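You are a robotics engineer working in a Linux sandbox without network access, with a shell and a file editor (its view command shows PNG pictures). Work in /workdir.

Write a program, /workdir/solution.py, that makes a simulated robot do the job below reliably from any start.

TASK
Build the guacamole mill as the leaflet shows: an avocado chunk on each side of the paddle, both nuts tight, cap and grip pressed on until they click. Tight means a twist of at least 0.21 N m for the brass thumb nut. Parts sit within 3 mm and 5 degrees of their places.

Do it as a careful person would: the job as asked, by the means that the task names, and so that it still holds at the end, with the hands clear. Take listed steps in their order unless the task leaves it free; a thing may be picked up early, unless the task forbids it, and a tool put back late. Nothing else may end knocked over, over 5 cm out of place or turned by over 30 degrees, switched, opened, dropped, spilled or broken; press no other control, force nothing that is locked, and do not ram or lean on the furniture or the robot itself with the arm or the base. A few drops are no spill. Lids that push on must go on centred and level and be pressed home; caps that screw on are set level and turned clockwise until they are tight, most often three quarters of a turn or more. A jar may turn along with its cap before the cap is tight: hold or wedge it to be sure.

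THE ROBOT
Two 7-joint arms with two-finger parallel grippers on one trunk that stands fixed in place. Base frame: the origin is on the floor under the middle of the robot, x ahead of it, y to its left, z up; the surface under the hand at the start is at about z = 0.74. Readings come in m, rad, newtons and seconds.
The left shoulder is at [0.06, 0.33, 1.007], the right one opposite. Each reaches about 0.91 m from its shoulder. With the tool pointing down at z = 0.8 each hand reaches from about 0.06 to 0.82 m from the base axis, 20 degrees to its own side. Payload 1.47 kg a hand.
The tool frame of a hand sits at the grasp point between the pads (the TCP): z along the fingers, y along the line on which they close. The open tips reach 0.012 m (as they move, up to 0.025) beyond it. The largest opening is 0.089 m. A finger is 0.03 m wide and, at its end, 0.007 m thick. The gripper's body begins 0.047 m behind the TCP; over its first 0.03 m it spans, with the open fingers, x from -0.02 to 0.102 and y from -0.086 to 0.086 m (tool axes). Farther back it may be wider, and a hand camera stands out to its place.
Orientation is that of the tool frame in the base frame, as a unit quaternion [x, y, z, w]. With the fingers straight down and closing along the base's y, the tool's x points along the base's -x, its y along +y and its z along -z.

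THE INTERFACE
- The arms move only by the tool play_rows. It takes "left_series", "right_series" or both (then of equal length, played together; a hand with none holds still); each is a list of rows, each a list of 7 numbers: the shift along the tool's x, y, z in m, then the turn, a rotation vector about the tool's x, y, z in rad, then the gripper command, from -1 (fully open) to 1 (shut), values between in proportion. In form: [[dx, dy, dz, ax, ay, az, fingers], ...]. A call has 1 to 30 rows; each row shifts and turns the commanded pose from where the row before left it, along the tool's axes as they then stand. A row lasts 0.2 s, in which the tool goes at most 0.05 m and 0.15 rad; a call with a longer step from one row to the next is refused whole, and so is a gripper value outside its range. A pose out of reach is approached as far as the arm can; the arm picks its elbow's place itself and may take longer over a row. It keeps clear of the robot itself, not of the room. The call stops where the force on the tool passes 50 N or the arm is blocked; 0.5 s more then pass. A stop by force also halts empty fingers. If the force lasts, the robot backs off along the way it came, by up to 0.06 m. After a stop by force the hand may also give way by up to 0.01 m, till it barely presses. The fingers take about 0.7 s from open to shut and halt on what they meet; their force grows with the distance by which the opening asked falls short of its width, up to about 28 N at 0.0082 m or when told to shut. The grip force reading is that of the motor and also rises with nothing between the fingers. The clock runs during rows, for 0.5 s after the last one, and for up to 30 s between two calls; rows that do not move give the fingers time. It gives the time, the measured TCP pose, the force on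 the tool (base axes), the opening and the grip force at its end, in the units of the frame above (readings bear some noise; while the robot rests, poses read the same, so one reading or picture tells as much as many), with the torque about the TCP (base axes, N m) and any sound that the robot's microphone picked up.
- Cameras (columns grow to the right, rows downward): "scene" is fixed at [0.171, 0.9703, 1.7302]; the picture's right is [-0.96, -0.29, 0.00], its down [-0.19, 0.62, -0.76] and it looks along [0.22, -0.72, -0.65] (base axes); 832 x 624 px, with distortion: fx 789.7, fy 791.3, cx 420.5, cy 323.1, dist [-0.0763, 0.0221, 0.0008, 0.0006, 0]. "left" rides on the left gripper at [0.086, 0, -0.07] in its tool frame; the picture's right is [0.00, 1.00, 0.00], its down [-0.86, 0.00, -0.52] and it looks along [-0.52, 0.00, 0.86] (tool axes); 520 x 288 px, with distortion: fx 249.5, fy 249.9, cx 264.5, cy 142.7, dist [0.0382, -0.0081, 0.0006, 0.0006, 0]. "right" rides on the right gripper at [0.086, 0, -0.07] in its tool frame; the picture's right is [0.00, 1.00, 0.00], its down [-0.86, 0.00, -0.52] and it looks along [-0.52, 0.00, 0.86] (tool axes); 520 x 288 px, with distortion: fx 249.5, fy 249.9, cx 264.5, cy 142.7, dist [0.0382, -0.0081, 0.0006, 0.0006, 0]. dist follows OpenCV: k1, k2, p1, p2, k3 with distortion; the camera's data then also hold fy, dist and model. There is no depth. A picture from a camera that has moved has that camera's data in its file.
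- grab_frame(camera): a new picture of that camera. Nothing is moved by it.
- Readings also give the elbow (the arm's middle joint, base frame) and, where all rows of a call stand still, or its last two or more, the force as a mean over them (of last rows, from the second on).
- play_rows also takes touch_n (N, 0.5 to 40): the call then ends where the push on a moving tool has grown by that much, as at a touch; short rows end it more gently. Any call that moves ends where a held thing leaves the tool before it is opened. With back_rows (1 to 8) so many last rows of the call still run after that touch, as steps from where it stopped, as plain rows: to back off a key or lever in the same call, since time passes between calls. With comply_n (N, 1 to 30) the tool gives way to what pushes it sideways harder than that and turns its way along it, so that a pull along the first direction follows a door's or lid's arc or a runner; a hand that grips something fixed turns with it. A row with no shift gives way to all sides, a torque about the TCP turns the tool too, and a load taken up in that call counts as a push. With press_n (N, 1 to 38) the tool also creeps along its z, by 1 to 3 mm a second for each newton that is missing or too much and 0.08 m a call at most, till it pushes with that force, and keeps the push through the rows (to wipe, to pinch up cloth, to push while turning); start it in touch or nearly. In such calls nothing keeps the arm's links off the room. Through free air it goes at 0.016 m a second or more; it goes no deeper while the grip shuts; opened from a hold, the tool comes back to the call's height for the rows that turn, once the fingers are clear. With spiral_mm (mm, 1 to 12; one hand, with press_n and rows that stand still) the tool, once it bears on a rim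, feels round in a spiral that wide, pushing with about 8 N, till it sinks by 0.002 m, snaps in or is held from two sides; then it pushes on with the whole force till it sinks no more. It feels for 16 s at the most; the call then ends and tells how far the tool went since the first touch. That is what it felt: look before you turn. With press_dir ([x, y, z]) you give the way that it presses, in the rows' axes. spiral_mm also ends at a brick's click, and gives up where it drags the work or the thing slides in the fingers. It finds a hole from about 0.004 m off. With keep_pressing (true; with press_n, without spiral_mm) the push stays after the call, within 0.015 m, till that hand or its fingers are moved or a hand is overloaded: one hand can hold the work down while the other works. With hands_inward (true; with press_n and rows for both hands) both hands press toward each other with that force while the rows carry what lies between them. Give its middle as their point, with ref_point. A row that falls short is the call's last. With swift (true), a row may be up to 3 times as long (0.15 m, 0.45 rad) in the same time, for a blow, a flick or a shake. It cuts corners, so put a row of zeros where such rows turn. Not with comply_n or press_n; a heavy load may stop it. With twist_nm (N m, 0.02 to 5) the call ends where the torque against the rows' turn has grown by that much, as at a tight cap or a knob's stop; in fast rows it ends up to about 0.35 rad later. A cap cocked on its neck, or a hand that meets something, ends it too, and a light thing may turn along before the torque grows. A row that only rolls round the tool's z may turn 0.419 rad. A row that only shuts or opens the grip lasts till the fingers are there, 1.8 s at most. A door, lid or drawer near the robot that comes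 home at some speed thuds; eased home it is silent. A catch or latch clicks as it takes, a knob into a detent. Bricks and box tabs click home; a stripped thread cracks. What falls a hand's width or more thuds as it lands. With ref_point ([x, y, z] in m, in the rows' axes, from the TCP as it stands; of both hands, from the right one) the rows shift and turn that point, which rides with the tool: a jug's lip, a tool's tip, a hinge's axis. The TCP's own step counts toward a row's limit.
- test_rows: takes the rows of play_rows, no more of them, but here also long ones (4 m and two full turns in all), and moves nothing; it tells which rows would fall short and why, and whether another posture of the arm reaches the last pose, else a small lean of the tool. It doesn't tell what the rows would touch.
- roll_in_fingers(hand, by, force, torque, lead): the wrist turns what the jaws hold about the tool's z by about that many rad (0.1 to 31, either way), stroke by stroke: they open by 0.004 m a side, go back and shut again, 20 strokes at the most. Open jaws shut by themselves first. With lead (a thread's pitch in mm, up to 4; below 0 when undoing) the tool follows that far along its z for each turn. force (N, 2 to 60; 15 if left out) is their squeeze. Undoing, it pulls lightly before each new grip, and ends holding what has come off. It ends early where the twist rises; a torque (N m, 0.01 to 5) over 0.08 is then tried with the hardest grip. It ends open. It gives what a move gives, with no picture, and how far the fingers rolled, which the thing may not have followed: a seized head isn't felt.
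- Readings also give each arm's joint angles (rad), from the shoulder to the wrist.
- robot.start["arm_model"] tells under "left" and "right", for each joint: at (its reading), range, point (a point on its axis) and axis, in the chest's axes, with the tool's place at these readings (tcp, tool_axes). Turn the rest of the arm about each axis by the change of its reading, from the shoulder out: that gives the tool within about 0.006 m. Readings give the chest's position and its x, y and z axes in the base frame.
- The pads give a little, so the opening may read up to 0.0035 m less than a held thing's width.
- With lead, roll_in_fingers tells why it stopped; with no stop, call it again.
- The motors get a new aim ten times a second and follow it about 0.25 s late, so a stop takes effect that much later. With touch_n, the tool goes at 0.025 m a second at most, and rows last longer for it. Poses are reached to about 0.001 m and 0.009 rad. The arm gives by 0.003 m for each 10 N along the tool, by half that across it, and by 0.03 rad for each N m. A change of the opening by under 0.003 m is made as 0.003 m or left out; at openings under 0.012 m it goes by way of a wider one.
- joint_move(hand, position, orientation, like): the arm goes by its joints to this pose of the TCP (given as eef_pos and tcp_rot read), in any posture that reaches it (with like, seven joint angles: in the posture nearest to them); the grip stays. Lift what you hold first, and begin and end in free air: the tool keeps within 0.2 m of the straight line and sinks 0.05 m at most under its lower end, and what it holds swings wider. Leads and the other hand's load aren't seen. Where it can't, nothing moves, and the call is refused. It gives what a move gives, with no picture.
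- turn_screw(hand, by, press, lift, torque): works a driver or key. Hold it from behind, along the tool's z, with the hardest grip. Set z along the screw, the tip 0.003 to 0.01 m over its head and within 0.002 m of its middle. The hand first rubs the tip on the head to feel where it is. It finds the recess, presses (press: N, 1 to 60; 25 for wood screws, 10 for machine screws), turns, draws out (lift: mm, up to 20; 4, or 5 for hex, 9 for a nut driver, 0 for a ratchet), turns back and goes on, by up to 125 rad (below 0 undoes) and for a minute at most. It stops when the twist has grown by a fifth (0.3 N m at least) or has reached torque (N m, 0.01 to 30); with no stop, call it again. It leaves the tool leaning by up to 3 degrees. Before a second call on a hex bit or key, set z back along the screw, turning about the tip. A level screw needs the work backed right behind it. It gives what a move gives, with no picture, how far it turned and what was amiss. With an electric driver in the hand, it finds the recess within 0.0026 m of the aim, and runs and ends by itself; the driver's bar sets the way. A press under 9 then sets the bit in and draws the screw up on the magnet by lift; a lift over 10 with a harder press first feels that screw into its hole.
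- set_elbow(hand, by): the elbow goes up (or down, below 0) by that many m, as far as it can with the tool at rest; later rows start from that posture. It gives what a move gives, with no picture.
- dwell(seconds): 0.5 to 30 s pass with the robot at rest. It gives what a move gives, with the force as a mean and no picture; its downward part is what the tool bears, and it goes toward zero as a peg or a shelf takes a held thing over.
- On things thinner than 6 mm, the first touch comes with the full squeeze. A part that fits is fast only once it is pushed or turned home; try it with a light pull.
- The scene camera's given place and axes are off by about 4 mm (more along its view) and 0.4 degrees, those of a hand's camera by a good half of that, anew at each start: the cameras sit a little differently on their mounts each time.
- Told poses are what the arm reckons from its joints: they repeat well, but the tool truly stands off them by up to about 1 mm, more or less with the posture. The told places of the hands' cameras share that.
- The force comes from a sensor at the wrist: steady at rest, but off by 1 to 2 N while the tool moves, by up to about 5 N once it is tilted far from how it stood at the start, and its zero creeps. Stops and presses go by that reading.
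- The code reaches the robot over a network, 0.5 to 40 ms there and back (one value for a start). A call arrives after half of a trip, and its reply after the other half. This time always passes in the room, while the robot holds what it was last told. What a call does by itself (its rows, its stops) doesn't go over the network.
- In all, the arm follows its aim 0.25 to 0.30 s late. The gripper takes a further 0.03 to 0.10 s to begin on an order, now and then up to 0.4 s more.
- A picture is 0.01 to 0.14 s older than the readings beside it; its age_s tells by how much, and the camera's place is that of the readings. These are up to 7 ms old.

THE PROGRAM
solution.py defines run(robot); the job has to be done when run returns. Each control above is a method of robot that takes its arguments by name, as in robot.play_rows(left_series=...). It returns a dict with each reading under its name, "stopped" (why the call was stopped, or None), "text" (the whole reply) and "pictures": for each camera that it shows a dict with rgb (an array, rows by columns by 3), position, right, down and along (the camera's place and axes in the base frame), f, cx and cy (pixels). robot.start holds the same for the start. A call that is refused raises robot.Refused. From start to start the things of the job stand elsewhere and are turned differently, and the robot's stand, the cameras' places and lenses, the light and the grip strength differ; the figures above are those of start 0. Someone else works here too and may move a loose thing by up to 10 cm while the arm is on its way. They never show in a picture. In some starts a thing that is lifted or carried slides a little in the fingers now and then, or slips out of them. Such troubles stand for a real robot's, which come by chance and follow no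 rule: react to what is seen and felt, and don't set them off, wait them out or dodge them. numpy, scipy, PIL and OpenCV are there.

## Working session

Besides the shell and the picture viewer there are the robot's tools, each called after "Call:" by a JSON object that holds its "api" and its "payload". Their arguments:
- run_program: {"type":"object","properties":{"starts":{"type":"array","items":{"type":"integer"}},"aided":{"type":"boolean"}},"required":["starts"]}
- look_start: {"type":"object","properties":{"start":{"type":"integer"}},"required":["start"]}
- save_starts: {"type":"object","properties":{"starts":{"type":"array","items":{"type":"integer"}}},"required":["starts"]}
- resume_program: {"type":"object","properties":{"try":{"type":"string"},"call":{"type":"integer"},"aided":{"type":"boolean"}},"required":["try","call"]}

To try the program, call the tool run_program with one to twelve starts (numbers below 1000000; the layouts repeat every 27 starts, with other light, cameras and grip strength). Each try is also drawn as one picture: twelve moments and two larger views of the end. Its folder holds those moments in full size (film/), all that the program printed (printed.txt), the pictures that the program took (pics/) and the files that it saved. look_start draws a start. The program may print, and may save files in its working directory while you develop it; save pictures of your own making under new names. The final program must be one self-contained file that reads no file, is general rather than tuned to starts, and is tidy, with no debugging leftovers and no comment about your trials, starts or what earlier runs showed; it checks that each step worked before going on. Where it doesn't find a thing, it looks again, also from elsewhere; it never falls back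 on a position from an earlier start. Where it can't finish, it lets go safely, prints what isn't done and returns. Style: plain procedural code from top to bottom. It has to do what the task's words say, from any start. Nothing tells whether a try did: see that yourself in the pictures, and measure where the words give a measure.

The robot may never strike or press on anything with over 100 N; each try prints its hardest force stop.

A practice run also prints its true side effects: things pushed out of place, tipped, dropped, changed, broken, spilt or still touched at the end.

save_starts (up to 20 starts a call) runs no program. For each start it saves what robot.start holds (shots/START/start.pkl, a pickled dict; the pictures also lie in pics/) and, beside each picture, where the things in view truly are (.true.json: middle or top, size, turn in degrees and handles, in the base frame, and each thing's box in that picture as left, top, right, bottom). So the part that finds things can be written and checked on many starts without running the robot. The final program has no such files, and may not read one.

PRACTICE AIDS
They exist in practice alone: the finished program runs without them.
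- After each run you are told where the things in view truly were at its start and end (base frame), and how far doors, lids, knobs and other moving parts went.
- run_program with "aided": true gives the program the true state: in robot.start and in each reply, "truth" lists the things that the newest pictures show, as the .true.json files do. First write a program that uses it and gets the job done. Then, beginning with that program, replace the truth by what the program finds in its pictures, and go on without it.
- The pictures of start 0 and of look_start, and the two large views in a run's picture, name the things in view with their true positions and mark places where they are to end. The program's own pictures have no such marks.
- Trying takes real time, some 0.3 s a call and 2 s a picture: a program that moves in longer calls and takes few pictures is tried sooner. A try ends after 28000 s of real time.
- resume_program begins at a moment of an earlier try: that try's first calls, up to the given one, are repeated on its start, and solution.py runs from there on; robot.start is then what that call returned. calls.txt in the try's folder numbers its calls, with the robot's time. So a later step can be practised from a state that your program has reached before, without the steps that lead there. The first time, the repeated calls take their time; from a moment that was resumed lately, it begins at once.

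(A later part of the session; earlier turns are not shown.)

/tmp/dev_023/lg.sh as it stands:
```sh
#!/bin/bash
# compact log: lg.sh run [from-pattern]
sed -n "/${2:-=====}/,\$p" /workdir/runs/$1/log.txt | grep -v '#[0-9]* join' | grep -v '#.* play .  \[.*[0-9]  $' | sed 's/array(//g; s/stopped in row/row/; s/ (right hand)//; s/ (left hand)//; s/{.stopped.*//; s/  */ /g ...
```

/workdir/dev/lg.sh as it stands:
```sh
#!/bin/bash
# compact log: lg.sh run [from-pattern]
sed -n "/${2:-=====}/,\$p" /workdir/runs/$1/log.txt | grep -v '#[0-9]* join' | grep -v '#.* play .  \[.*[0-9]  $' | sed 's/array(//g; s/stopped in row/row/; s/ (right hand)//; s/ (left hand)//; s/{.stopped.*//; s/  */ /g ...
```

```bash
cd /workdir/dev; cat 70_steps.py
```

```text
# ---------------------------------------------------------------- taking a part

def close_look(part):
    """Looks from above at where a loose part was; returns it as it lies now and the picture, or None."""
    kind, spot = part['kind'], middle_of(part)
    size = np.ptp(KINDS[kind]['body'], axis=0).max()
    view = view_of(spot, 0.18 + size / 2, heading=0 if size > 0.2 else None)
    notice([view], afresh=kind)
    seen = [other for other in loose(kind) if other['score'] > SURE and np.linalg.norm(middle_of(other) - spot) < 0.025]
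    log('close look', kind, [(round(p['score'], 2), middle_of(p), round(lean_of(p['pose']))) for p in loose(kind)])
    return {'part': max(seen, key=lambda other: other['score']), 'view': view} if seen else None


def find(kind, choice=0):
    """Finds a loose part of a kind, if need be by looking over the whole bench again; returns it and a picture."""
    for shift in (None, (0, 0), (0.06, 0.07), (-0.04, -0.08)):
        if shift:
            notice(survey(shift), afresh=kind)
        for _ in range(3):
            known = sorted([part for part in loose(kind) if part['score'] > SURE], key=lambda part: lean_of(part['pose']))
            found = known and close_look(known[choice % len(known)])
            if found:
                return found['part'], found['view']
    raise Setback(f'no {kind} is to be seen')


def hover_over(part, plan, views):
    """Brings the open hand over a part and looks whether it is still there; returns its pose for the grip."""
    hand, grip, kind = plan['hand'], plan['grip'], part['kind']
    travel(hand, shifted(plan['stand'] @ grip['pose'], Z * HOVER))
    set_opening(hand, plan['opening'])
    if part['placed']:
        return plan['stand']
    view = look(hand)
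    guesses = [part['pose']]
    if CRADLED[0] in KINDS[kind]['rests']:
        guesses = [shifted(part['pose'], Z * (level - part['pose'][2, 3])) for _, level in KINDS[kind]['rests']]
    pose = max((settle(kind, guess, [view, *views], 2, (6, 3, 2)) for guess in guesses), key=lambda fitted: fitted[1])[0]
    share = fit(kind, pose, [view], (1, 1, 1), (0.3, 0.3, 1), reaches=(4, 3))[1]
    log('hover', kind, round(share, 2), pose[:3, 3] - part['pose'][:3, 3], round(lean_of(pose)))
    if share < 0.3:
        raise Setback(f'the {kind} is no longer where it was')
    spin = swing(plan['stand'][:3, 2], pose[:3, 2] * np.sign(pose[:3, 2] @ plan['stand'][:3, 2]))
    stand = pose @ inverse(part['pose']) @ plan['stand']
    part['pose'] = pose
    return frame(stand[:3, 3], spin @ plan['stand'][:3, :3]) if KINDS[kind]['turns'] > 2 else stand


def held_pose():
    return tool_pose(STATE['held']['hand']) @ STATE['held']['pose']


def tool_for(pose):
    """The tool's pose at which the held part has a pose."""
    return pose @ inverse(STATE['held']['pose'])


def check_hold(resting_still=False):
    """Finds in a picture how the held part sits in the fingers, where it may have slid or swung."""
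    held = STATE['held']
    view, kind = look(held['hand']), held['part']['kind']
    tool = view['tool']
    pads = apply(tool, Z * (tip_reach(held['width']) - 0.007))
    axes = np.c_[unit(np.cross(tool[:3, 1], Z)), tool[:3, 1], unit(np.cross(np.cross(tool[:3, 1], Z), tool[:3, 1]))]
    roll = 4 if kind in ('bowl', 'hopper') else 0.4
    doubts = [((1.2, 0.3, 0.3), (roll, 0.5, 0.4), (5, 3, 2))] if resting_still else [
        ((0.3, 0.2, 0.6), (roll, 1, 0.4), (5, 3, 2)), ((1, 0.3, 4), (roll, 5, 0.6), (16, 10, 6, 3, 2))]
    fits = [fit(kind, tool @ held['pose'], [view], shift, tip, axes, pads, reaches) for shift, tip, reaches in doubts]
    for pose, share in fits:
        change = inverse(tool @ held['pose']) @ pose
        log('in hand', round(share, 2), (tool @ held['pose'])[:3, :3] @ change[:3, 3] @ axes, np.degrees(turn_of(pose @ inverse(tool @ held['pose'])) @ axes))
    pose, share = fits[-1] if fits[-1][1] > fits[0][1] + 0.08 else fits[0]
    held['pose'] = inverse(tool) @ pose
    return share


def seize(part, plan, views=()):
    """Goes down on a part and closes the fingers on it."""
    hand, grip, kind = plan['hand'], plan['grip'], part['kind']
    stand = hover_over(part, plan, views)
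    goal, STATE['grip'] = stand @ grip['pose'], grip
    go(hand, shifted(goal, Z * min(0.045, STATE['aim'][hand][2, 3] - goal[2, 3])), stride=0.01)
    stopped = move(hand, shifted(goal, Z * 0.02), stride=0.004, touch_n=4) or move(hand, goal, stride=0.003, touch_n=4)
    if stopped and tool_pose(hand)[2, 3] > goal[2, 3] + 2 * MM:
        raise Setback(f'the fingers met something on their way to the {kind}')
    set_opening(hand, grip['width'] - SOFT_SQUEEZE if kind == 'chunk' else 0)
    width = float(reading(hand, 'width'))
    if abs(width - grip['width']) > 4.5 * MM or width < 0.7 * MM:
        set_opening(hand, plan['opening'])
        raise Setback(f'the fingers did not close on the {kind} as they should')
    miss = inverse(tool_pose(hand)) @ goal
    origin = {'pose': stand, 'short': 0, 'catches': [], 'rise': HOVER, **({'place': part['place']} if part['placed'] else {})}
    STATE['held'] = {'hand': hand, 'part': part, 'width': grip['width'], 'from': origin, 'seat': origin,
                     'pose': frame(miss[:3, 3] * [1, 0, 1], turn(turn_of(miss) * Y)) @ inverse(grip['pose'])}
    if CRADLED[0] in KINDS[kind]['rests'] and BOARD_TOP + 6 * MM < stand[2, 3] < BOARD_TOP + 12 * MM:
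        STATE['cradles'][kind] = body_of(part)[KINDS[kind]['body'][:, 2] < 7 * MM]
    part['placed'] = False


def take(part, plan, views=()):
    """Seizes a part and lifts it."""
    seize(part, plan, views)
    check_hold(resting_still=True)
    lift(plan['hand'], 0.012, stride=0.004)
    lift(plan['hand'], HOVER - 0.012)


def is_held():
    """Whether the fingers still bear on what they took."""
    hand, width = STATE['held']['hand'], STATE['held']['width']
    return reading(hand, 'width') > max(width - 6 * MM, 0.5 * MM) and reading(hand, 'gripper_force') > 0.4


def check_still_held():
    if not is_held():
        raise Setback(f"the {STATE['held']['part']['kind']} has left the fingers")


# ---------------------------------------------------------------- setting a part down

def carry_to(seats):
    """Carries the held part to over the handiest of some seats; returns the seat with the part's pose in it."""
    held = STATE['held']
    hand, kind = held['hand'], held['part']['kind']
    for _ in range(3):
        grip = {'pose': inverse(held['pose']), 'width': held['width']}
        _, seat, tool = best_seat(hand, kind, grip, seats, obstacles(held['part']))
        if seat is None:
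            raise Setback(f'there is no room to set the {kind} down as it is held')
        goal = tool @ held['pose']
        travel(hand, shifted(tool, Z * seat['rise']))
        held['seat'] = {**seat, 'pose': goal}
        check_still_held()
        if check_hold() < 0.25:
            raise Setback(f'the {kind} does not sit in the fingers as it should')
        if np.linalg.norm(turn_of(grip['pose'] @ held['pose'])) < 0.06:
            return held['seat']
    raise Setback(f'the {kind} keeps shifting in the fingers')


def height_over(seat):
    return held_pose()[2, 3] - seat['pose'][2, 3]


def sink(seat, end, touch):
    """Lowers the held part straight to a height over its seat, slowly where it may catch, and stops at a touch."""
    hand, height, rows = STATE['held']['hand'], height_over(seat), []
    down, goal = -STATE['aim'][hand][2, :3], shifted(STATE['aim'][hand], Z * (end - height))
    while height > end + 1e-4:
        near = any(-4 * MM < height - catch < 6 * MM for catch in [*seat['catches'], 0])
        step = min(1.3 * MM if near else 4 * MM, height - end)
        rows.append([*(down * step).tolist(), 0, 0, 0, STATE['fingers'][hand]])
        height -= step
    note_aim(hand, goal, play(hand, rows, touch_n=touch))


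def bear_at(hand, goal):
    """Takes the tool to a pose close by; returns the mean force and torque on it there."""
    go(hand, goal, stride=0.0015)
    replies = [command('dwell', seconds=0.5) for _ in range(4)]
    return np.mean([[reply[f'{hand}_ft_force'], reply[f'{hand}_ft_torque']] for reply in replies], 0)


def feel_way(step):
    """Presses the held part lightly on what stops it, finds the spot from the torque and takes a step toward the way in."""
    hand, kind = STATE['held']['hand'], STATE['held']['part']['kind']
    start, pose = STATE['aim'][hand], held_pose()
    force, torque = bear_at(hand, shifted(start, -Z * 0.005)) - bear_at(hand, shifted(start, Z * 0.0015))
    if force[2] > 3:
        lever = np.cross(force, torque) / (force @ force)
        spot = start[:3, 3] + lever + force * (pose[2, 3] - start[2, 3] - lever[2]) / force[2]
        holes = apply(pose, [[0, y, 0] for y in {'deck': (-ROD_Y, ROD_Y), 'bridge': (-ROD_Y, 0, ROD_Y)}.get(kind, (0,))])
        away = min(spot - holes, key=np.linalg.norm) * (-1 if kind in ('bowl', 'hopper', 'sieve', 'paddle') else 1)
        log('feel', force, torque, away)
        go(hand, shifted(STATE['aim'][hand], unit(away * [1, 1, 0]) * step))


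def wiggle_down(depth):
    """Lowers the held part in small circles, past a ledge or a tight spot."""
    hand = STATE['held']['hand']
    ways = [[1.1 * MM * np.cos(row * np.pi / 4), 1.1 * MM * np.sin(row * np.pi / 4), -depth * row / 20] for row in range(20)]
    move(hand, *[shifted(STATE['aim'][hand], way) for way in [*ways, -Z * depth]], touch_n=12)


def slide_down(seat, end, enough):
    """Lowers the held part toward a height over its seat till it is low enough; feels its way where it catches."""
    kind, before = STATE['held']['part']['kind'], np.inf
    for count in range(10):
        sink(seat, end, touch=2.5 if kind == 'chunk' else 4)
        height = height_over(seat)
        log('height', round(height, 4), held_pose()[:2, 3] - seat['pose'][:2, 3])
        check_still_held()
        if height < enough:
            return
        if height > before - MM:
            if not seat['catches']:
                break
            if count % 4 != 3 and any(abs(height - catch) < 3.5 * MM for catch in seat['catches']):
                feel_way(0.9 * MM)
            else:
                wiggle_down(min(height - end, 0.006))
        before = min(before, height)
    raise Setback(f'the {kind} does not go into its place')


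def line_up(seat, height):
    """Lowers the held part to a height over its seat in short steps, and takes up what the arm strays from its aim."""
    hand = STATE['held']['hand']
    for rest in (0.004, 0.002, 0):
        go(hand, shifted(seat['pose'], Z * (height + rest)) @ inverse(held_pose()) @ STATE['aim'][hand], stride=0.002)
        log('line', held_pose()[:3, 3] - seat['pose'][:3, 3], np.degrees(turn_of(held_pose() @ inverse(seat['pose']))))


def lower_into(seat):
    """Lowers the held part into its seat. The bridge goes onto the paddle's shaft first, and with it to the rods."""
    hand, kind = STATE['held']['hand'], STATE['held']['part']['kind']
    top = max([0.002, *seat['catches']])
    go(hand, *[tool_for(shifted(seat['pose'], Z * (top + height))) for height in (0.016, 0.01)], stride=0.004)
    if 'place' not in seat:
        return slide_down(seat, 0 if seat['short'] else -2.5 * MM, 2.5 * MM)
    line_up(seat, top + 3 * MM)
    if kind == 'bridge':
        slide_down(seat, 0.043, 0.045)
        line_up(seat, 0.037)
        slide_down(seat, 0.0315, 0.033)
        go(hand, shifted(STATE['aim'][hand], (placed('deck')[0]['pose'] - seat['pose'])[:3, 3] * [1, 1, 0]), stride=0.001)
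    slide_down(seat, 0 if seat['short'] else 2 * MM if kind == 'grip' else -2.5 * MM, FREE_TRAVEL_ENDS.get(kind, 2) * MM)


def let_go(seat):
    """Opens the fingers a little and draws the hand straight up."""
    held = STATE['held']
    hand, part, pose = held['hand'], held['part'], held_pose()
    felt = is_held() and not seat['short']
    set_opening(hand, release_opening(held['width']))
    unscrewed = np.clip(height_over(seat), 0, THREAD_LENGTH) if part['kind'] == 'nut' and 'place' in seat else 0
    part['pose'] = frame([*pose[:2, 3], seat['pose'][2, 3] - seat['short'] + unscrewed], seat['pose'][:3, :3])
    part.update(placed='place' in seat, place=seat.get('place'), score=1.0, hand=hand, felt=felt, home=False)
    STATE.update(held=None, grip=None)
    lift(hand, 0.02, stride=0.005)
    lift(hand, max(seat['rise'] - 0.02, 0.001), stride=0.02)


def set_aside(part):
    """Moves a loose part to a free spot where it is easy to take."""
    found = close_look(part)
    plan = found and plan_aside(found['part'])
    if not plan:
        raise Setback(f"there is no way to move the {part['kind']} aside")
    log('aside', part['kind'], plan['hand'], round(plan['cost'], 2), plan['opening'])
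    take(found['part'], plan, [found['view']])
    seat = carry_to(plan['seats'])
    lower_into(seat)
    let_go(seat)


def draw_out():
    """Raises the held part out of the seat for which it was meant, with a wiggle where it binds."""
    hand, seat = STATE['held']['hand'], STATE['held']['seat']
    for _ in range(5):
        rest = seat['rise'] - height_over(seat)
        if rest < 2 * MM or not move(hand, shifted(STATE['aim'][hand], Z * rest), stride=0.004, touch_n=6):
            return
        wiggle_down(-0.006)


def put_back():
    """Returns the held part to where it was taken."""
    held = STATE['held']
    hand, seat = held['hand'], held['from']
    draw_out()
    check_hold()
    STATE['cradles'].pop(held['part']['kind'], None)
    travel(hand, tool_for(shifted(seat['pose'], Z * HOVER)))
    go(hand, tool_for(shifted(seat['pose'], Z * 0.025)), stride=0.008)
    sink(seat, -MM, touch=4)
    let_go(seat)


# ---------------------------------------------------------------- making parts fast

def clicked():
    return 'snap' in STATE['heard'] or 'click' in STATE['heard']


def roll(hand, turns, pitch):
    """Turns the nut between the fingers; returns whether the twist has risen to that of a tight nut."""
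    stopped = command('roll_in_fingers', hand=hand, by=float(turns * 2 * np.pi), force=20, torque=TIGHT, lead=pitch / MM)['stopped']
    STATE['aim'][hand] = tool_pose(hand)
    return 'twist' in (stopped or '')


def screw_down(seat):
    """Turns the held nut down its thread till it is tight; one that binds early is backed off and started anew."""
    hand, backed_off = STATE['held']['hand'], False
    for _ in range(8):
        turns = height_over(seat) / THREAD
        tight = roll(hand, np.clip(turns + 0.3, 1.5, 4.9), THREAD if turns > 0.5 else 0.01 * THREAD)
        log('screwed', round(height_over(seat), 4))
        peek(hand)
        if tight and (height_over(seat) < 2.5 * MM or backed_off):
            return
        if tight:
            backed_off = True
            roll(hand, -1, -THREAD)
    raise Setback('the nut does not get tight')


def press_home():
    """Presses the held cap down till it clicks."""
    hand = STATE['held']['hand']
    for force in (13, 20, 30):
        if not clicked():
            stand_still(hand, 3, press_n=force, press_dir=(-tool_pose(hand)[2, :3]).tolist())
    if not clicked():
        raise Setback('the cap does not click')


def fasten(seat):
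    """Screws down the held nut or presses on the held cap."""
    part = STATE['held']['part']
    if part['kind'] == 'nut':
        screw_down(seat)
    elif part['kind'] == 'cap':
        press_home()
    part['fast'] = part['kind'] in ('nut', 'cap')


def plan_squeeze():
    """The hand and the level tool pose with one finger under the crank's end and the other over the grip."""
    place, points = places('grip')[0], obstacles(*placed('crank'), *placed('grip'))
    ways = [turn(Z * np.radians(heading)) @ place[:3, 0] for heading in (0, -10, 10, -20, 20, -30, 30, -40, 40)]
    goals = [frame(apply(place, [0, aside, 0.0115]) - way * (tip_reach(SQUEEZE_OPENING) - 0.007), np.c_[np.cross(up, way), up, way])
             for way in ways for aside in (0.005, 0.008) for up in (Z, -Z)]
    gaps = np.array([min(gap_to(points, goal @ frame(-Z * back), hand_boxes(SQUEEZE_OPENING)) for back in (0, 0.01, 0.02))
                     for goal in goals])
    plans = []
    for rank, hand in enumerate(HANDS):
        costs = judge(hand, [goal @ frame(-Z * 0.05) for goal in goals], [SQUEEZE_OPENING], obstacles(), 0.04)
        costs[(gaps < MM) | ~postures(hand, goals)[1]] = np.inf
        costs += np.arange(len(goals)) / 30 + rank
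        plans.append((costs.min(), hand, goals[costs.argmin()]))
    cost, hand, goal = min(plans, key=lambda plan: plan[0])
    if not np.isfinite(cost):
        raise Setback('no hand gets round the end of the crank')
    return hand, goal


def squeeze_grip(part):
    """Presses the grip onto its pin between two fingers, since the crank would give way to a push from above."""
    hand, goal = plan_squeeze()
    travel(hand, goal @ frame(-Z * 0.05))
    set_opening(hand, SQUEEZE_OPENING)
    go(hand, goal @ frame(-Z * 0.027), stride=0.008)
    go(hand, shifted(STATE['aim'][hand], Z * (goal[2, 3] - tool_pose(hand)[2, 3])))
    STATE['heard'] = ''
    if not move(hand, STATE['aim'][hand] @ frame(Z * 0.027), stride=0.003, touch_n=2.5):
        peek(hand)
        set_opening(hand, 0)
        stand_still(hand, 3)
        peek(hand)
        set_opening(hand, SQUEEZE_OPENING)
    go(hand, STATE['aim'][hand] @ frame(-Z * 0.05), stride=0.005)
    part['fast'] = clicked()
    if not part['fast']:
        raise Setback('the grip does not click')


# ---------------------------------------------------------------- looking at the mill

def measure(part, view):
    """Finds where a placed part sits; returns the share of its outline that shows.

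    The plates go with the rods, so all that is built moves with them."""
    order = ['base', *PLACES]
    above = [other for other in STATE['parts'] if other['placed'] and other['kind'] in order[order.index(part['kind']) + 1:]
             and other['kind'] not in ('paddle', 'sieve')]
    view = {**view, 'hidden': [outline(view, corners(body_of(other)))[3] for other in above]}
    spin = 4 if KINDS[part['kind']]['turns'] < 3 else 0.01
    pose, share = fit(part['kind'], part['pose'], [view], (3, 3, 0.2), (0.02, 0.02, spin), reaches=(8, 5, 3, 2))
    log('measure', part['kind'], round(share, 2), pose[:3, 3], pose[:3, 3] - part['pose'][:3, 3], round(np.degrees(heading_of(pose)), 1))
    if share > SEEN:
        change = pose @ inverse(part['pose'])
        for other in STATE['parts'] if part['kind'] in ('base', 'deck', 'bridge') else [part]:
            if other['placed'] and other['kind'] != 'leaflet':
                other['pose'] = change @ other['pose']
        part['seen by'] = view['hand']
    return share


def inspect(hand, kinds, heading=0):
    """Looks at the mill from above and measures its top plate and the placed parts of some kinds."""
    plate = (placed('bridge') or placed('deck') or placed('base'))[0]
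    view = view_of(apply(plate['pose'], Z * 0.02), 0.22, heading, hand)
    kinds = {*kinds, *(['paddle'] if plate['kind'] == 'deck' else [])} - {plate['kind']}
    for part in [plate, *[part for kind in PLACES if kind in kinds for part in placed(kind)]]:
        part['score'] = measure(part, view)
```

```bash
cd /workdir/dev; cat tool.py; cat /tmp/r11.py; cat /tmp/r10.py; cat plantest.py; ls ../runs | tail -40; ls ../shots | wc -l
```

```text
import sys,pickle,glob,json,os
for f in sorted(glob.glob('/workdir/dev/[1-7][0-9]_*.py')): exec(compile(open(f).read(),f,'exec'))
np.set_printoptions(precision=4,suppress=True,linewidth=170)
log=peek=lambda *a: None
def start_mount(s,h):
    st=pickle.load(open(f'/workdir/shots/{s}/start.pkl','rb'))
    return calibrate([make_view(st['pictures'][h],0.089,CAMERA_MOUNT)])
def oldview(run,name,s,h,w=0.089):
    return make_view(pickle.load(open(f'/workdir/runs/{run}/{name}.pkl','rb')),w,start_mount(s,h))
def rectify(v,o,a,b,ra,rb,res,grid=0.005):
    A,B=np.meshgrid(np.arange(ra[0],ra[1],res),np.arange(rb[1],rb[0],-res))
    uv=project(v,np.array(o)+A[...,None]*np.array(a)+B[...,None]*np.array(b)).astype(np.float32)
    im=cv2.remap(v['image'],uv[...,0],uv[...,1],cv2.INTER_CUBIC)
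    im=(255*(im.clip(0,255)/255)**0.8).astype(np.uint8)[:,:,::-1].copy(); ov=im.copy()
    for k in range(-60,61):
        col=(0,0,255) if k==0 else (255,0,0) if k%2==0 else (255,255,0)
        c=int(round((k*grid-ra[0])/res)); cv2.line(ov,(c,0),(c,im.shape[0]),col,1)
        c=int(round((rb[1]-k*grid)/res)); cv2.line(ov,(0,c),(im.shape[1],c),col,1)
    return cv2.addWeighted(im,0.65,ov,0.35,0)
def side(v,o,ra,rb,res,grid=0.005):
    d=unit((np.array(o)-v['eye'][:3,3])*[1,1,0]); return rectify(v,o,np.cross(d,Z),Z,ra,rb,res,grid)
def tile(ims,out='/workdir/m.png',W=1900):
    rows=[[]];x=0
    for i in ims:
        if x+i.shape[1]>W and rows[-1]: rows.append([]);x=0
        rows[-1].append(i);x+=i.shape[1]+4
    H=sum(max(i.shape[0] for i in r)+4 for r in rows);Wd=max(sum(i.shape[1]+4 for i in r) for r in rows);O=np.zeros((H,Wd,3),np.uint8);y=0
    for r in rows:
        x=0
        for i in r: O[y:y+i.shape[0],x:x+i.shape[1]]=i;x+=i.shape[1]+4
        y+=max(i.shape[0] for i in r)+4
    cv2.imwrite(out,O)
class Fake:
    class Refused(Exception): pass
    def __init__(s,n): s.start=pickle.load(open(f'/workdir/shots/{n}/start.pkl','rb'))
def load(path):
    d=pickle.load(open(path,'rb')); v=make_view(d['pic'],d['width'] if d['width'] is not None else 0.089,d['mount']); v['rec']=d; v['name']=path; return v
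def views(run): return [load(f) for f in sorted(glob.glob(f'/workdir/runs/{run}/v*.pkl'))]
def show(v,scale=1,text=None):
    im=cv2.resize((255*(v['image'].clip(0,255)/255)**0.8).astype(np.uint8)[:,:,::-1],None,fx=scale,fy=scale,interpolation=cv2.INTER_CUBIC).copy()
    cv2.putText(im,text or (os.path.basename(v['name'])[:4]+' '+str(v['rec']['tag'])),(3,14),0,0.5,(0,255,255),1); return im
def tri(*pairs):
    A=np.zeros((3,3));B=np.zeros(3)
    for v,px in pairs:
        d=unit(rays(v,px));M=np.eye(3)-np.outer(d,d);A+=M;B+=M@v['eye'][:3,3]
    return np.linalg.solve(A,B)
NAMES={'mill base':'base','little blue bowl':'bowl','hopper deck':'deck','steel hopper':'hopper','sieve disc':'sieve','mashing paddle':'paddle','peeled avocado chunk':'chunk','bearing bridge':'bridge','black crank':'crank','brass thumb nut':'nut','brass shaft cap':'cap','green crank grip':'grip','long spacer':'long spacer','short spacer':'short spacer','mill leaflet':'leaflet'}
def true_pose(t):
    k=NAMES[t['name']]; b=KINDS[k]['body']; c=(b.min(0)+b.max(0))/2
    R=turn(Z*np.radians(t['yaw']+90))
    return k,frame(np.array(t['centre'])-R@c,R)
def draw(im,v,kind,pose,scale,col=(0,255,0)):
    for c,sp,px,n in contours(v,kind,pose):
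        for p in px: cv2.circle(im,tuple(np.round(((p+.5)*scale-.5)*16).astype(int).tolist()),10,col,-1,cv2.LINE_AA,4)
def crop(im,v,kind,pose,scale,pad=14):
    p=project(v,apply(pose,KINDS[kind]['body'])); lo=np.maximum((p.min(0)-pad)*scale,0).astype(int); hi=np.maximum((p.max(0)+pad)*scale,1).astype(int); return im[lo[1]:hi[1],lo[0]:hi[0]].copy()
def surveys():
    out={}
    for s in (0,1,2,5,7,11,12,14):
        out[s]=[]
        for n,h in (('s0','left'),('s1','right'),('s2','right')):
            v=oldview(f'008_start{s}',n,s,h); v['truth']=pickle.load(open(f'/workdir/runs/008_start{s}/{n}.pkl','rb'))['truth']; v['name']=f'{s}{n}'; v['rec']={'tag':''}; out[s].append(v)
    return out
sys.path.insert(0,'/workdir')
def alltruth(s,V=()):
    T={}
    for f in glob.glob(f'/workdir/shots/{s%27}/pics/*.true.json'):
        for t in json.load(open(f))['things']: T[t['name'],tuple(np.round(t['centre'],2))]=t
    for v in V:
        for t in v.get('truth') or []: T[t['name'],tuple(np.round(t['centre'],2))]=t
    return [t for t in T.values() if t['name'] in NAMES]
def compare(parts,T):
    o=''; used=set()
    for p in parts:
        b=KINDS[p['kind']]['body']; c=apply(p['pose'],(b.min(0)+b.max(0))/2)
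        C=[t for t in T if NAMES[t['name']]==p['kind']]
        if not C: o+=' ?%s(%.2f,%s,L%d)'%(p['kind'],p['score'],np.round(c,3),lean_of(p['pose'])); continue
        t=min(C,key=lambda t:np.linalg.norm(c-t['centre'])); e=(c-t['centre'])*1000; used.add(id(t))
        dl=min(lean_of(p['pose']),180-lean_of(p['pose']))-min(t['tilt'],180-t['tilt'])
        if np.abs(e).max()>3.5 or abs(dl)>6 or p['score']<0.5: o+=' %s(%.2f e%s L%d/%d)'%(p['kind'],p['score'],np.round(e).astype(int),lean_of(p['pose']),t['tilt'])
    for k in KINDS:
        n=sum(p['kind']==k for p in parts)
        if n<KINDS[k]['count'] and k!='leaflet': o+=' MISSING '+k
    return o
def setup(run,s):
    STATE.pop('bench',None); get_ready(Fake(s%27)); V=views(run)
    for v in V: v['truth']=v['rec']['truth']
    p=[p for p in sort_out(sightings('base',V[:2])+sightings('deck',V[:2]),[]) if p['kind']=='base'][0]
    p.update(pose=p['pose'] @ frame(axes=turn(Z * np.pi * (p['pose'][0, 0] < 0))), placed=True)
    STATE['parts'],STATE['bench']=[p],p['pose']
    for v in V: v.pop('clear',None)
    return V
def overlay(V,parts,scale=1.2):
    ims=[]
    for v in V:
        im=show(v,scale)
        for p in parts: draw(im,v,p['kind'],p['pose'],scale)
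        ims.append(im)
    return ims
def why(hand,poses,openings,points,rise):
    poses=np.array(poses); angles,good=postures(hand,poses); above,ga=postures(hand,[shifted(p,Z*rise) for p in poses],angles); ag=arm_gaps(hand,angles,points)
    for i,p in enumerate(poses):
        B=hand_boxes(openings[0]); gs=[min(gap_to(points,shifted(p,Z*h),b[None]) for h in np.linspace(0,rise,3)) for b in B]
        print('   hd %4.0f tilt %2.0f'%(np.degrees(np.arctan2(p[1,0],p[0,0])),180-lean_of(p)),good[i],ga[i],angles[i].round(2),'dq %.2f arm %.3f head %.4f gap %.4f box %d'%(np.abs(above[i]-angles[i]).max(),ag[i],min(headroom(p,hand_boxes(o)) for o in openings),min(gs),np.argmin(gs)))
def build_to(last):
    for kind in PLACES:
        if kind==last: return
        for n in range(KINDS[kind]['count']):
            L=loose(kind)
            if L: STATE['parts']=[p for p in STATE['parts'] if p is not L[0]]
            STATE['parts'].append({'kind':kind,'pose':places(kind)[n],'placed':True,'score':1,'place':n})
def at(run,n,start=None):
    v=load(f'/workdir/runs/{run}/v{n:03d}.pkl'); r=v['rec']
    if 'robot' not in STATE: get_ready(Fake(int(run.split('start')[1])%27))
    STATE['parts'],STATE['held']=r['parts'],r['held']; STATE['cradles']=r.get('cradles') or {}
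    STATE['bench']=r['bench'] if r.get('bench') is not None else r['parts'][0]['pose']
    return v
def pic(run,n,scale=1.2,model=True):
    v=at(run,n); im=show(v,scale)
    if model:
        for p in STATE['parts']:
            if STATE['held'] and p is STATE['held']['part']: draw(im,v,p['kind'],v['tool']@STATE['held']['pose'],scale,(0,0,255))
            else: draw(im,v,p['kind'],p['pose'],scale)
    return im
exec(open('/workdir/dev/tool.py').read())
for run in ('017_start6','018_start6','019_start6','020_start6','021_start6','022_start6','023_start57','023_start65','023_start68'):
  for f in sorted(glob.glob(f'/workdir/runs/{run}/v*.pkl')):
    d=pickle.load(open(f,'rb')); H=d.get('held')
    if not d['truth'] or not d.get('parts'): continue
    v=at(run,int(f[-7:-4])); T={NAMES[t['name']]:t for t in d['truth'] if t['name'] in NAMES}; tag=run[:3]+run[-2:]+' '+f[-7:-4]
    if H and H['part']['kind']=='crank' and d['hand']==H['hand']:
        pose=v['tool']@H['pose']; p,s=fit('keyhole',pose,[v],(1,1,0.01),(0.01,)*3,reaches=(4,3,2)); print(tag,'keyhole',round(s,2),((p-pose)[:3,3]*1000).round(2))
    if H or not placed('base') or v['eye'][2,2]>-0.95 or np.linalg.norm(v['eye'][:2,3]-STATE['bench'][:2,3])>0.05: continue
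    if placed('bridge') and not placed('crank') and placed('paddle'):
        b=placed('bridge')[0]['pose']; b=fit('bridge',b,[v],(3,3,.2),(.02,.02,4))[0]
        pose=placed('paddle')[0]['pose']; p,s=fit('shaft',pose,[v],(2,2,0.01),(0.01,)*3,reaches=(5,3,2)); print(tag,'shaft',round(s,2),'vs paddle',((p-pose)[:2,3]*1000).round(2),'vs bridge',((p-b)[:2,3]*1000).round(2),p[:2,3],T['paddle']['centre'],T['paddle']['tilt'],T['bridge']['centre'])
    if placed('sieve') and not placed('paddle'):
        pose=placed('sieve')[0]['pose']; p,s=fit('hub',pose,[v],(2,2,0.01),(0.01,)*3,reaches=(5,3,2)); print(tag,'hub',round(s,2),((p-pose)[:2,3]*1000).round(2),p[:2,3],T['sieve']['centre'])
exec(open('/workdir/dev/tool.py').read())
def diag(v,kind,pose,sc=4,reach=4):
    im=show({**v,'image':v['image']*1.4},sc)
    for colour,sp,px,n in contours(v,kind,pose):
        r=edge_rows(v,sp,px,n,reach,likeness(v,colour)); st=ramp(r[:,7],0.05,0.4)
        for p,nn,o,s in zip(px,n,r[:,6],st):
            q=p+nn*o; cv2.circle(im,tuple(((p+.5)*sc).astype(int).tolist()),1,(255,255,255),-1); cv2.circle(im,tuple(((q+.5)*sc).astype(int).tolist()),2,(0,int(255*s),int(255*(1-s))),-1)
    return crop(im,v,kind,pose,sc,10)
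if __name__=='__main__':
  ims=[]
  for run,n in (('023_start65',545),('023_start65',551),('023_start65',667),('021_start6',570)):
    v=at(run,n); H=STATE['held']; pose=v['tool']@H['pose']; ims.append(diag(v,'crank',pose))
  tile(ims,W=1800)
exec(open('/workdir/dev/tool.py').read())
import time
def scene(s):
    STATE.pop('bench',None); get_ready(Fake(s)); P=[]
    for t in alltruth(s):
        k,p=true_pose(t)
        if k=='leaflet' or any(q['kind']==k and np.linalg.norm(q['pose'][:2,3]-p[:2,3])<0.005 for q in P): continue
        if t['tilt']>1:
            if t['tilt']<80: continue
            p=resting(k,np.array(t['centre']),np.radians(t['yaw']),90,0.74 if t['centre'][2]<0.756 else 0.752)
        else: p[2,3]=min([0.752,0.761,0.74],key=lambda z:abs(z-p[2,3]))
        P.append({'kind':k,'pose':p,'placed':k=='base','score':1})
    STATE['parts']=P; STATE['bench']=placed('base')[0]['pose']
    P.append({'kind':'leaflet','pose':STATE['bench']@frame([0.17,0.02,-0.012]),'placed':True,'score':1})
def fake_aside(p):
    pl=plan_aside(p); seats=pl and pl['seats']
    if not pl: return ' %s:NOASIDE'%p['kind']
    c,seat,tool=best_seat(pl['hand'],p['kind'],pl['grip'],seats,obstacles(p)); p['pose']=shifted(tool@inverse(pl['grip']['pose']),-Z*seat['short'])
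    return ' %s>%s'%(p['kind'][:6],(apply(inverse(STATE['bench']),middle_of(p))[:2]*1000).astype(int))
if __name__=='__main__':
  for s in map(int,sys.argv[1:]):
    scene(s); o=''; t0=time.time()
    for kind in PLACES:
        if kind=='deck':
            for p in under_deck(): o+=fake_aside(p)
        for n in range(KINDS[kind]['count']):
            L=sorted(loose(kind),key=lambda p:lean_of(p['pose'])); place=free_seats(kind)[0]['place']
            if L:
                p=L[0]; pl=plan_pick(p,GRIPS[kind],free_seats(kind))
                for _ in range(2):
                  if not pl:
                    o+=fake_aside(in_the_way(p) or p); pl=plan_pick(p,GRIPS[kind],free_seats(kind))
                if pl:
                    c,seat,tool=best_seat(pl['hand'],kind,pl['grip'],free_seats(kind),obstacles(p)); place=seat['place']
                    o+=' %s:%s%.1f'%(kind[:3],pl['hand'][0],pl['cost'])
                else: o+=' %s:NOPLAN'%kind
                STATE['parts']=[q for q in STATE['parts'] if q is not p]
            STATE['parts'].append({'kind':kind,'pose':places(kind)[place],'placed':True,'score':1,'place':place})
    print(s,'%.0fs'%(time.time()-t0),o,flush=True)
008_start12
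008_start14
008_start2
008_start5
008_start7
009_start1
009_start12
009_start18
009_start9
010_start1
010_start12
011_start27
011_start28
011_start30
011_start31
011_start32
011_start38
011_start41
011_start45
012_start1
012_start10
012_start21
012_start6
013_start1
013_start10
013_start19
013_start6
014_start6
015_start6
016_start6
017_start6
018_start6
019_start6
020_start6
021_start6
022_start6
023_start57
023_start65
023_start68
023_start72
40
```

```bash
cd /workdir; grep -n "=====" runs/023_start65/log.txt | tail -20; W=210 dev/lg.sh 023_start65 "===== crank" | head -120
```

```text
663: 676.2 ===== nut checkpoint 441 real 60581
713: 871.1 ===== nut checkpoint 476 real 61010
719: 873.1 ===== nut checkpoint 478 real 61013
749: 919.9 ===== nut checkpoint 499 real 61096
800:1127.6 ===== nut checkpoint 533 real 61708
807:1130.6 ===== crank checkpoint 535 real 61712
888:1267.5 ===== crank checkpoint 649 real 62119
938:1327.0 ===== crank checkpoint 699 real 62261
944:1329.0 ===== cap checkpoint 701 real 62265
979:1368.6 ===== cap checkpoint 725 real 62339
985:1370.5 ===== grip checkpoint 727 real 62343
1024:1412.9 ===== grip checkpoint 756 real 62413
1072:1472.8 ===== cap checkpoint 787 real 62568
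1089:1503.1 ===== cap checkpoint 801 real 62615
1095:1506.2 ===== grip checkpoint 803 real 62618
1115:1524.5 ===== grip checkpoint 819 real 62652
1135:1544.8 ===== grip checkpoint 835 real 62684
1155:1564.3 ===== grip checkpoint 851 real 62711
1175:1584.6 ===== grip checkpoint 867 real 62753
1195:1603.9 ===== grip checkpoint 883 real 62791
1130.6 ===== crank checkpoint 535 real 61712
1133.3 #537 look right
1133.3 close look crank [(0.88, [0.3221, 0.01 , 0.7581]), 0)]
1133.3 plan right 0.9 0.046 tool lean 0
1136.7 #540 look right
1136.7 hover crank 0.59 [0. 0.0005 0.0089] 0
1139.5 #542 play r {'touch_n': 4} [0.322 0.0174 0.8076] F [0.4, 0.9, -0.7] T [-0.12, 0.03, 0.0] w 0.0456 0.1 
1141.5 #543 play r {'touch_n': 4} [0.3223 0.0172 0.7872] F [0.6, 1.0, -0.5] T [-0.15, 0.06, 0.0] w 0.0456 0.1 
1142.4 #545 look right
1142.4 in hand 0.4 [-0.0007 -0.0001 0.0002] [0.0304 0.3632 0.2534]
1148.8 #551 look right
1148.8 in hand 0.39 [0.0001 0.0001 0. ] [-0.0289 -0.0082 -0.1498]
1148.8 in hand 0.41 [ 0.0005 0.0001 -0.0005] [-0.0085 -0.2039 -0.3573]
1152.0 line [-0.0004 -0.0008 0.0294] [ 0.1948 -0.2394 0.0154]
1152.9 line [0.0004 0.001 0.0268] [-0.0538 0.3254 0.0141]
1153.9 line [-0.0003 -0.0005 0.025 ] [-0.2898 -0.4062 0.0158]
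1157.4 #556 play r {'touch_n': 4} [ 0.5099 -0.0855 0.9938] F [0.8, 0.9, -0.3] T [-0.12, 0.09, 0.0] w 0.0242 27.6 row 15: TOUCH 
1157.4 height 0.0116 [0.0002 0.0007]
1158.7 #557 play r {'touch_n': 4} [ 0.5103 -0.086 0.9937] F [0.7, 1.1, -0.1] T [-0.13, 0.09, 0.0] w 0.0242 28.1 row 4: TOUCH 
1158.7 height 0.0115 [0.0005 0.0002]
1170.7 #568 play r {'touch_n': 4} [ 0.5101 -0.0852 0.9937] F [0.7, 1.2, 0.9] T [-0.11, 0.09, 0.0] w 0.0242 27.4 row 5: TOUCH 
1170.7 height 0.0114 [0.0003 0.0009]
1182.6 #579 play r {'touch_n': 4} [ 0.5094 -0.0859 0.994 ] F [0.8, 1.1, 1.0] T [-0.11, 0.08, 0.0] w 0.0242 28.6 row 4: TOUCH 
1182.6 height 0.0115 [-0.0006 0. ]
1187.4 #580 play r {'touch_n': 12} [ 0.5095 -0.085 0.9937] F [0.9, 1.6, 8.2] T [0.07, 0.1, 0.01] w 0.0242 27.7 
1188.8 #581 play r {'touch_n': 4} [ 0.5098 -0.0855 0.994 ] F [0.8, 1.3, 1.2] T [-0.11, 0.11, 0.0] w 0.0242 27.9 row 4: TOUCH 
1188.8 height 0.0116 [-0.0001 0.0005]
1200.7 #592 play r {'touch_n': 4} [ 0.51 -0.0865 0.9941] F [0.8, 1.4, 0.9] T [-0.12, 0.1, 0.01] w 0.0242 27.8 row 5: TOUCH 
1200.7 height 0.0115 [ 0.0001 -0.0007]
1212.6 #603 play r {'touch_n': 4} [ 0.5102 -0.0864 0.9941] F [0.5, 2.3, 0.3] T [-0.19, 0.09, -0.01] w 0.0242 27.7 row 4: TOUCH 
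1212.6 height 0.0115 [ 0.0001 -0.0006]
1224.5 #614 play r {'touch_n': 4} [ 0.5098 -0.0865 0.9942] F [1.0, 3.0, 0.4] T [-0.14, 0.12, 0.0] w 0.0242 28.1 row 4: TOUCH 
1224.5 height 0.0116 [-0.0003 -0.0008]
1229.3 #615 play r {'touch_n': 12} [ 0.51 -0.0867 0.9939] F [0.6, 2.8, 7.8] T [0.12, 0.12, 0.01] w 0.0242 28.3 
1230.5 #616 play r {'touch_n': 4} [ 0.5096 -0.0866 0.9941] F [1.0, 2.6, 0.7] T [-0.05, 0.14, 0.0] w 0.0242 28.3 row 4: TOUCH 
1230.5 height 0.0115 [-0.0006 -0.0009]
1242.3 #627 play r {'touch_n': 4} [ 0.5094 -0.0865 0.9942] F [0.3, 2.8, 0.3] T [-0.1, 0.09, 0.02] w 0.0242 28.2 row 4: TOUCH 
1242.3 height 0.0115 [-0.0008 -0.0009]
1252.8 SETBACK the crank does not go into its place
1252.8 #638 look right
1252.8 #639 look left
1255.8 #640 play r {'touch_n': 6} [ 0.5094 -0.0873 1.0375] F [1.0, 1.2, -1.2] T [-0.18, 0.12, 0.0] w 0.0242 27.4 
1255.8 #641 look right
1255.8 in hand 0.44 [0.0001 0. 0.0002] [-0.0184 0.3502 -0.1511]
1255.8 in hand 0.45 [ 0.0005 0. -0.0004] [ 0.0124 0.1729 -0.2413]
1263.8 #646 play r {'touch_n': 4} [0.3225 0.0168 0.7873] F [0.5, 1.3, -0.1] T [-0.2, 0.06, 0.0] w 0.0242 27.7 row 10: TOUCH 
1267.5 ===== crank checkpoint 649 real 62119
1269.1 #651 look right
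1269.1 close look crank [(0.86, [0.3217, 0.0097, 0.7581]), 0)]
1269.1 plan right 1.82 0.046 tool lean 0
1272.9 #653 look right
1272.9 measure bridge 0.68 [ 0.5096 -0.0614 0.9212] [ 0.0001 -0.0001 -0. ] -178.8
1276.5 #656 look right
1276.5 hover crank 0.55 [ 0.0008 -0.0001 0.0088] 0
1279.3 #658 play r {'touch_n': 4} [0.3226 0.0166 0.8074] F [0.6, 1.7, -0.5] T [-0.24, 0.06, 0.01] w 0.046 0.1 
1281.2 #659 play r {'touch_n': 4} [0.3226 0.0168 0.7874] F [0.8, 1.4, -0.6] T [-0.2, 0.09, 0.01] w 0.046 0.1 
1282.4 #661 look right
1282.4 in hand 0.39 [-0.0002 -0. -0.0002] [-0.0106 0.1771 -0.0159]
1289.0 #667 look right
1289.0 in hand 0.39 [-0. -0. -0.0001] [ 0.0374 -0.1712 -0.2519]
1289.0 in hand 0.41 [ 0.0006 -0.0001 -0.0006] [ 0.0205 -1.2466 -0.0783]
1292.0 line [0.0003 0. 0.0281] [-0.3386 -0.1403 -0.0598]
1292.8 line [-0.001 -0.0003 0.0272] [ 0.1433 0.1903 -0.0596]
1293.7 line [0.0005 0.0001 0.0247] [ 0.1433 0.1903 -0.0596]
1295.7 #672 play r {'touch_n': 4} [ 0.5114 -0.0846 1.0043] F [0.7, 1.5, -0.1] T [-0.2, 0.08, 0.0] w 0.0242 27.4 row 7: TOUCH 
1295.7 height 0.0212 [0.0015 0.0005]
1297.0 #673 play r {'touch_n': 4} [ 0.5111 -0.0844 1.0043] F [0.7, 1.1, 0.3] T [-0.15, 0.09, 0.0] w 0.0242 28.5 row 4: TOUCH 
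1297.0 height 0.0212 [0.0012 0.0007]
1309.0 #684 play r {'touch_n': 4} [ 0.5104 -0.0842 1.0043] F [1.1, 1.6, -0.3] T [-0.2, 0.14, 0.0] w 0.0242 27.6 row 4: TOUCH 
1309.0 height 0.0212 [0.0002 0.0009]
1319.6 feel [ 0. -0.625 7.225] [0.1625 0.0425 0.0025] [-0.0052 0.0011 0. ]
1323.7 #696 play r {'touch_n': 4} [ 0.5087 -0.0846 0.9821] F [1.0, 1.6, 2.8] T [-0.1, 0.1, 0.0] w 0.0242 27.6 
1323.7 height -0.0011 [-0.0015 0.0004]
1327.0 ===== crank checkpoint 699 real 62261
1329.0 #701 look right
1329.0 measure bridge 0.41 [ 0.5092 -0.0614 0.9212] [-0.0004 -0. -0. ] -178.7
1329.0 measure crank 0.48 [ 0.5078 -0.0624 0.9562] [ 0.0001 -0.0014 -0. ] 5.6
1329.0 off crank 0.0017 4.3
1329.0 ===== cap checkpoint 701 real 62265
1333.1 #703 look right
1333.1 close look cap [(0.81, [ 0.2888, -0.0882, 0.761 ]), 0)]
1333.1 plan right 2.21 0.040999999999999995 tool lean 0
1342.4 #706 look right
1342.4 hover cap 0.69 [-0.0001 -0. 0. ] 0
1345.4 #708 play r {'touch_n': 4} [ 0.289 -0.088 0.8004] F [0.2, 1.6, -0.6] T [-0.22, 0.0, 0.0] w 0.041 0.1 
1347.3 #709 play r {'touch_n': 4} [ 0.2884 -0.0879 0.7799] F [0.6, 1.2, -0.4] T [-0.17, 0.07, 0.01] w 0.041 0.1 
1348.7 #711 look right
1348.7 in hand 0.86 [-0.0005 -0. 0. ] [-0.0283 0.0257 0.0017]
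1354.9 #716 look right
1354.9 in hand 0.92 [-0. 0.0001 0.0001] [ 0.0198 0.0431 -0.0143]
1354.9 in hand 0.92 [-0.0003 0.0001 0.0004] [ 0.0125 0.2454 -0.0261]
1358.7 line [-0. 0.0008 0.0172] [ 0.1219 0.0876 -0.1076]
1359.6 line [ 0.0002 -0.0007 0.0147] [-0.3986 -0.1772 0.3651]
1360.4 line [ 0.0002 -0.0001 0.0137] [ 0.1529 -0.0227 -0.1075]
1363.5 #721 play r {'touch_n': 4} [ 0.5079 -0.0624 0.9975] F [0.4, 1.3, 0.3] T [-0.18, 0.03, 0.01] w 0.0183 27.8 row 13: TOUCH 
1363.5 height 0.0017 [0.0003 0.0001]
1364.7 #722 play r {'press_n': 13} [ 0.5083 -0.0611 0.9959] F [0.0, 1.7, 10.7] T [-0.18, 0.09, 0.0] w 0.0183 27.9 {'heard': 'snap'}
1368.6 ===== cap checkpoint 725 real 62339
1370.5 #727 look right
1370.5 measure bridge 0.55 [ 0.5098 -0.0614 0.9212] [ 0.0006 0. -0. ] -178.8
1370.5 measure cap 0.92 [ 0.509 -0.0635 0.9682] [-0.0002 -0.0028 0. ] 31.2
1370.5 off cap 0.0013 0.0
1370.5 ===== grip checkpoint 727 real 62343
1374.8 #729 look right
1374.8 close look grip [(0.91, [ 0.2891, -0.183 , 0.7647]), 90)]
1374.8 plan right 7.09 0.048 tool lean 30
1381.8 #733 look right
1381.8 hover grip 0.56 [ 0.0002 -0.0002 -0.0002] 90
1384.8 #735 play r {'touch_n': 4} [ 0.29 -0.1825 0.8031] F [0.4, 1.4, -0.3] T [-0.18, 0.03, 0.1] w 0.0484 0.1 
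1386.7 #736 play r {'touch_n': 4} [ 0.2902 -0.1827 0.7837] F [0.5, 1.2, -0.5] T [-0.14, 0.05, 0.08] w 0.0484 0.0 
1387.9 #738 look right
1387.9 in hand 0.59 [-0.0013 -0. 0. ] [-0.0157 -0.1882 -0.0213]
1397.3 #744 look right
1397.3 in hand 0.53 [0.0001 0.0001 0. ] [-0.0229 -0.2283 -0.0219]
1397.3 in hand 0.86 [ 0.0031 0.0001 -0.0013] [ -0.0612 -10.4896 -0.0448]
1399.7 SETBACK the robot refused a call: it found no way there; nothing moved
1399.7 #747 look right
1399.7 #748 look left
1399.7 #749 look right
1399.7 in hand 0.89 [ 0.0001 -0. 0.0001] [-0.0502 -0.156 -0.0008]
```

```bash
cd /workdir; grep -l spiral runs/*/log.txt runs/*/printed.txt runs/*/calls.txt 2>/dev/null; grep -h spiral runs/*/log.txt | cut -c1-420 | head -30
```

```text
runs/012_start1/log.txt
runs/012_start21/log.txt
runs/017_start6/log.txt
  83.4 #33 play_rows r {'press_n': 8, 'spiral_mm': 4, 'press_dir': [0.002330513132621388, 0.006821647788710805, 0.9999740165774239]} [0.5659 0.0499 0.9506] F [0.2, 0.3, -0.2] T [-0.05, 0.02, 0.01] w 0.0189 27.7  {"right joints allow a turn about the tool's z of": [3.142, -3.491], 'the right tool went since the first touch': [-0.0038, -0.0013, -0.0804]}
  81.1 #34 play_rows r {'press_n': 8, 'spiral_mm': 4, 'press_dir': [0.006309779157729481, 0.00042998495052673177, 0.9999800006999758]} [0.5167 0.0934 0.9499] F [-3.1, 0.1, 0.0] T [-0.1, -0.08, 0.01] w 0.0189 27.6  {"right joints allow a turn about the tool's z of": [3.316, -3.316]}
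 102.5 #36 play_rows r {'press_n': 8, 'spiral_mm': 4, 'press_dir': [0.00445986620401388, -0.00032999010029699147, 0.9999900002999913]} [0.5204 0.0943 0.9054] F [-4.8, -0.6, 8.5] T [-0.08, -0.21, 0.1] w 0.0189 27.7  {"right joints allow a turn about the tool's z of": [3.316, -3.316], 'the right tool went since the first touch': [0.0035, 0.0005, 0.0]}
 644.5 #408 play r {'press_n': 8, 'spiral_mm': 4} [ 0.4614 -0.1526  0.9819] F [0.1, 0.0, 7.4] T [-0.01, 0.1, 0.0] w 0.0299 28.2  {'the right tool went since the first touch': [0.0006, 0.0, 0.0]}
 663.1 #410 play r {'press_n': 8, 'spiral_mm': 4} [ 0.4617 -0.1537  0.9822] F [0.1, 0.2, 6.0] T [-0.01, 0.1, -0.01] w 0.0299 27.7  {'the right tool went since the first touch': [0.0012, -0.0006, 0.0]}
```

```bash
cd /workdir; for r in 019_start6 020_start6 021_start6 022_start6; do echo $r; W=200 dev/lg.sh $r "===== crank" | sed '/===== cap/,$d' | head -50; done
```

```text
019_start6
020_start6
 902.3 ===== crank checkpoint 524
 905.9 #526 look right
 905.9 close look crank [(0.89, [ 0.2744, -0.0814, 0.7581]), 0)]
 908.6 #528 look right
 908.6 close look crank [(0.89, [ 0.2742, -0.0812, 0.7582]), 0)]
 908.6 SETBACK there is no way to move the crank aside
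 908.6 #529 look right
 908.6 #530 look left
021_start6
1104.4 ===== crank checkpoint 554
1108.0 #556 look right
1108.0 close look crank [(0.89, [ 0.2744, -0.0812, 0.7669]), 0)]
1108.0 plan right 1.02 0.046 tool lean 0
1111.7 #559 look right
1111.7 hover crank 0.67 [ 0. -0. 0.] 0
1114.7 #561 play r {'touch_n': 4} [ 0.2743 -0.0741 0.8072] F [-0.1, -0.2, -0.4] T [0.02, -0.01, 0.01] w 0.046 0.1 
1116.7 #562 play r {'touch_n': 4} [ 0.2747 -0.0739 0.787 ] F [-0.1, -0.2, -0.6] T [0.02, -0.01, 0.0] w 0.046 0.0 
1117.8 #564 look right
1117.8 in hand 0.58 [-0.0005 -0.0001 0.0001] [0.0242 0.5163 0.1436]
1124.2 #570 look right
1124.2 in hand 0.64 [ 0.0001 -0.0001 -0. ] [-0.0355 -0.0079 0.0631]
1124.2 in hand 0.63 [ 0.0005 -0.0001 -0.0005] [-0.0282 -0.2058 0.0688]
1127.1 line [ 0.0002 -0.0002 0.0288] [0.1041 0.0927 0.0374]
1127.9 line [-0.0006 0.001 0.0271] [-0.3821 -0.0692 0.0383]
1128.9 line [-0.0001 -0.0012 0.0256] [ 0.1041 0.0917 -0.1246]
1133.4 #575 play r {'touch_n': 4} [ 0.4595 -0.1758 0.982 ] F [-0.1, -0.3, 2.9] T [0.14, 0.0, 0.01] w 0.024 27.8 
1133.4 height -0.0003 [ 0.0001 -0.0009]
1140.0 #580 look right
1140.0 measure bridge 0.54 [ 0.4595 -0.1508 0.921 ] [ 0.0002 -0. -0. ] -0.2
1140.0 measure crank 0.51 [ 0.4595 -0.1536 0.956 ] [-0. -0.002 -0. ] -0.7
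022_start6
```

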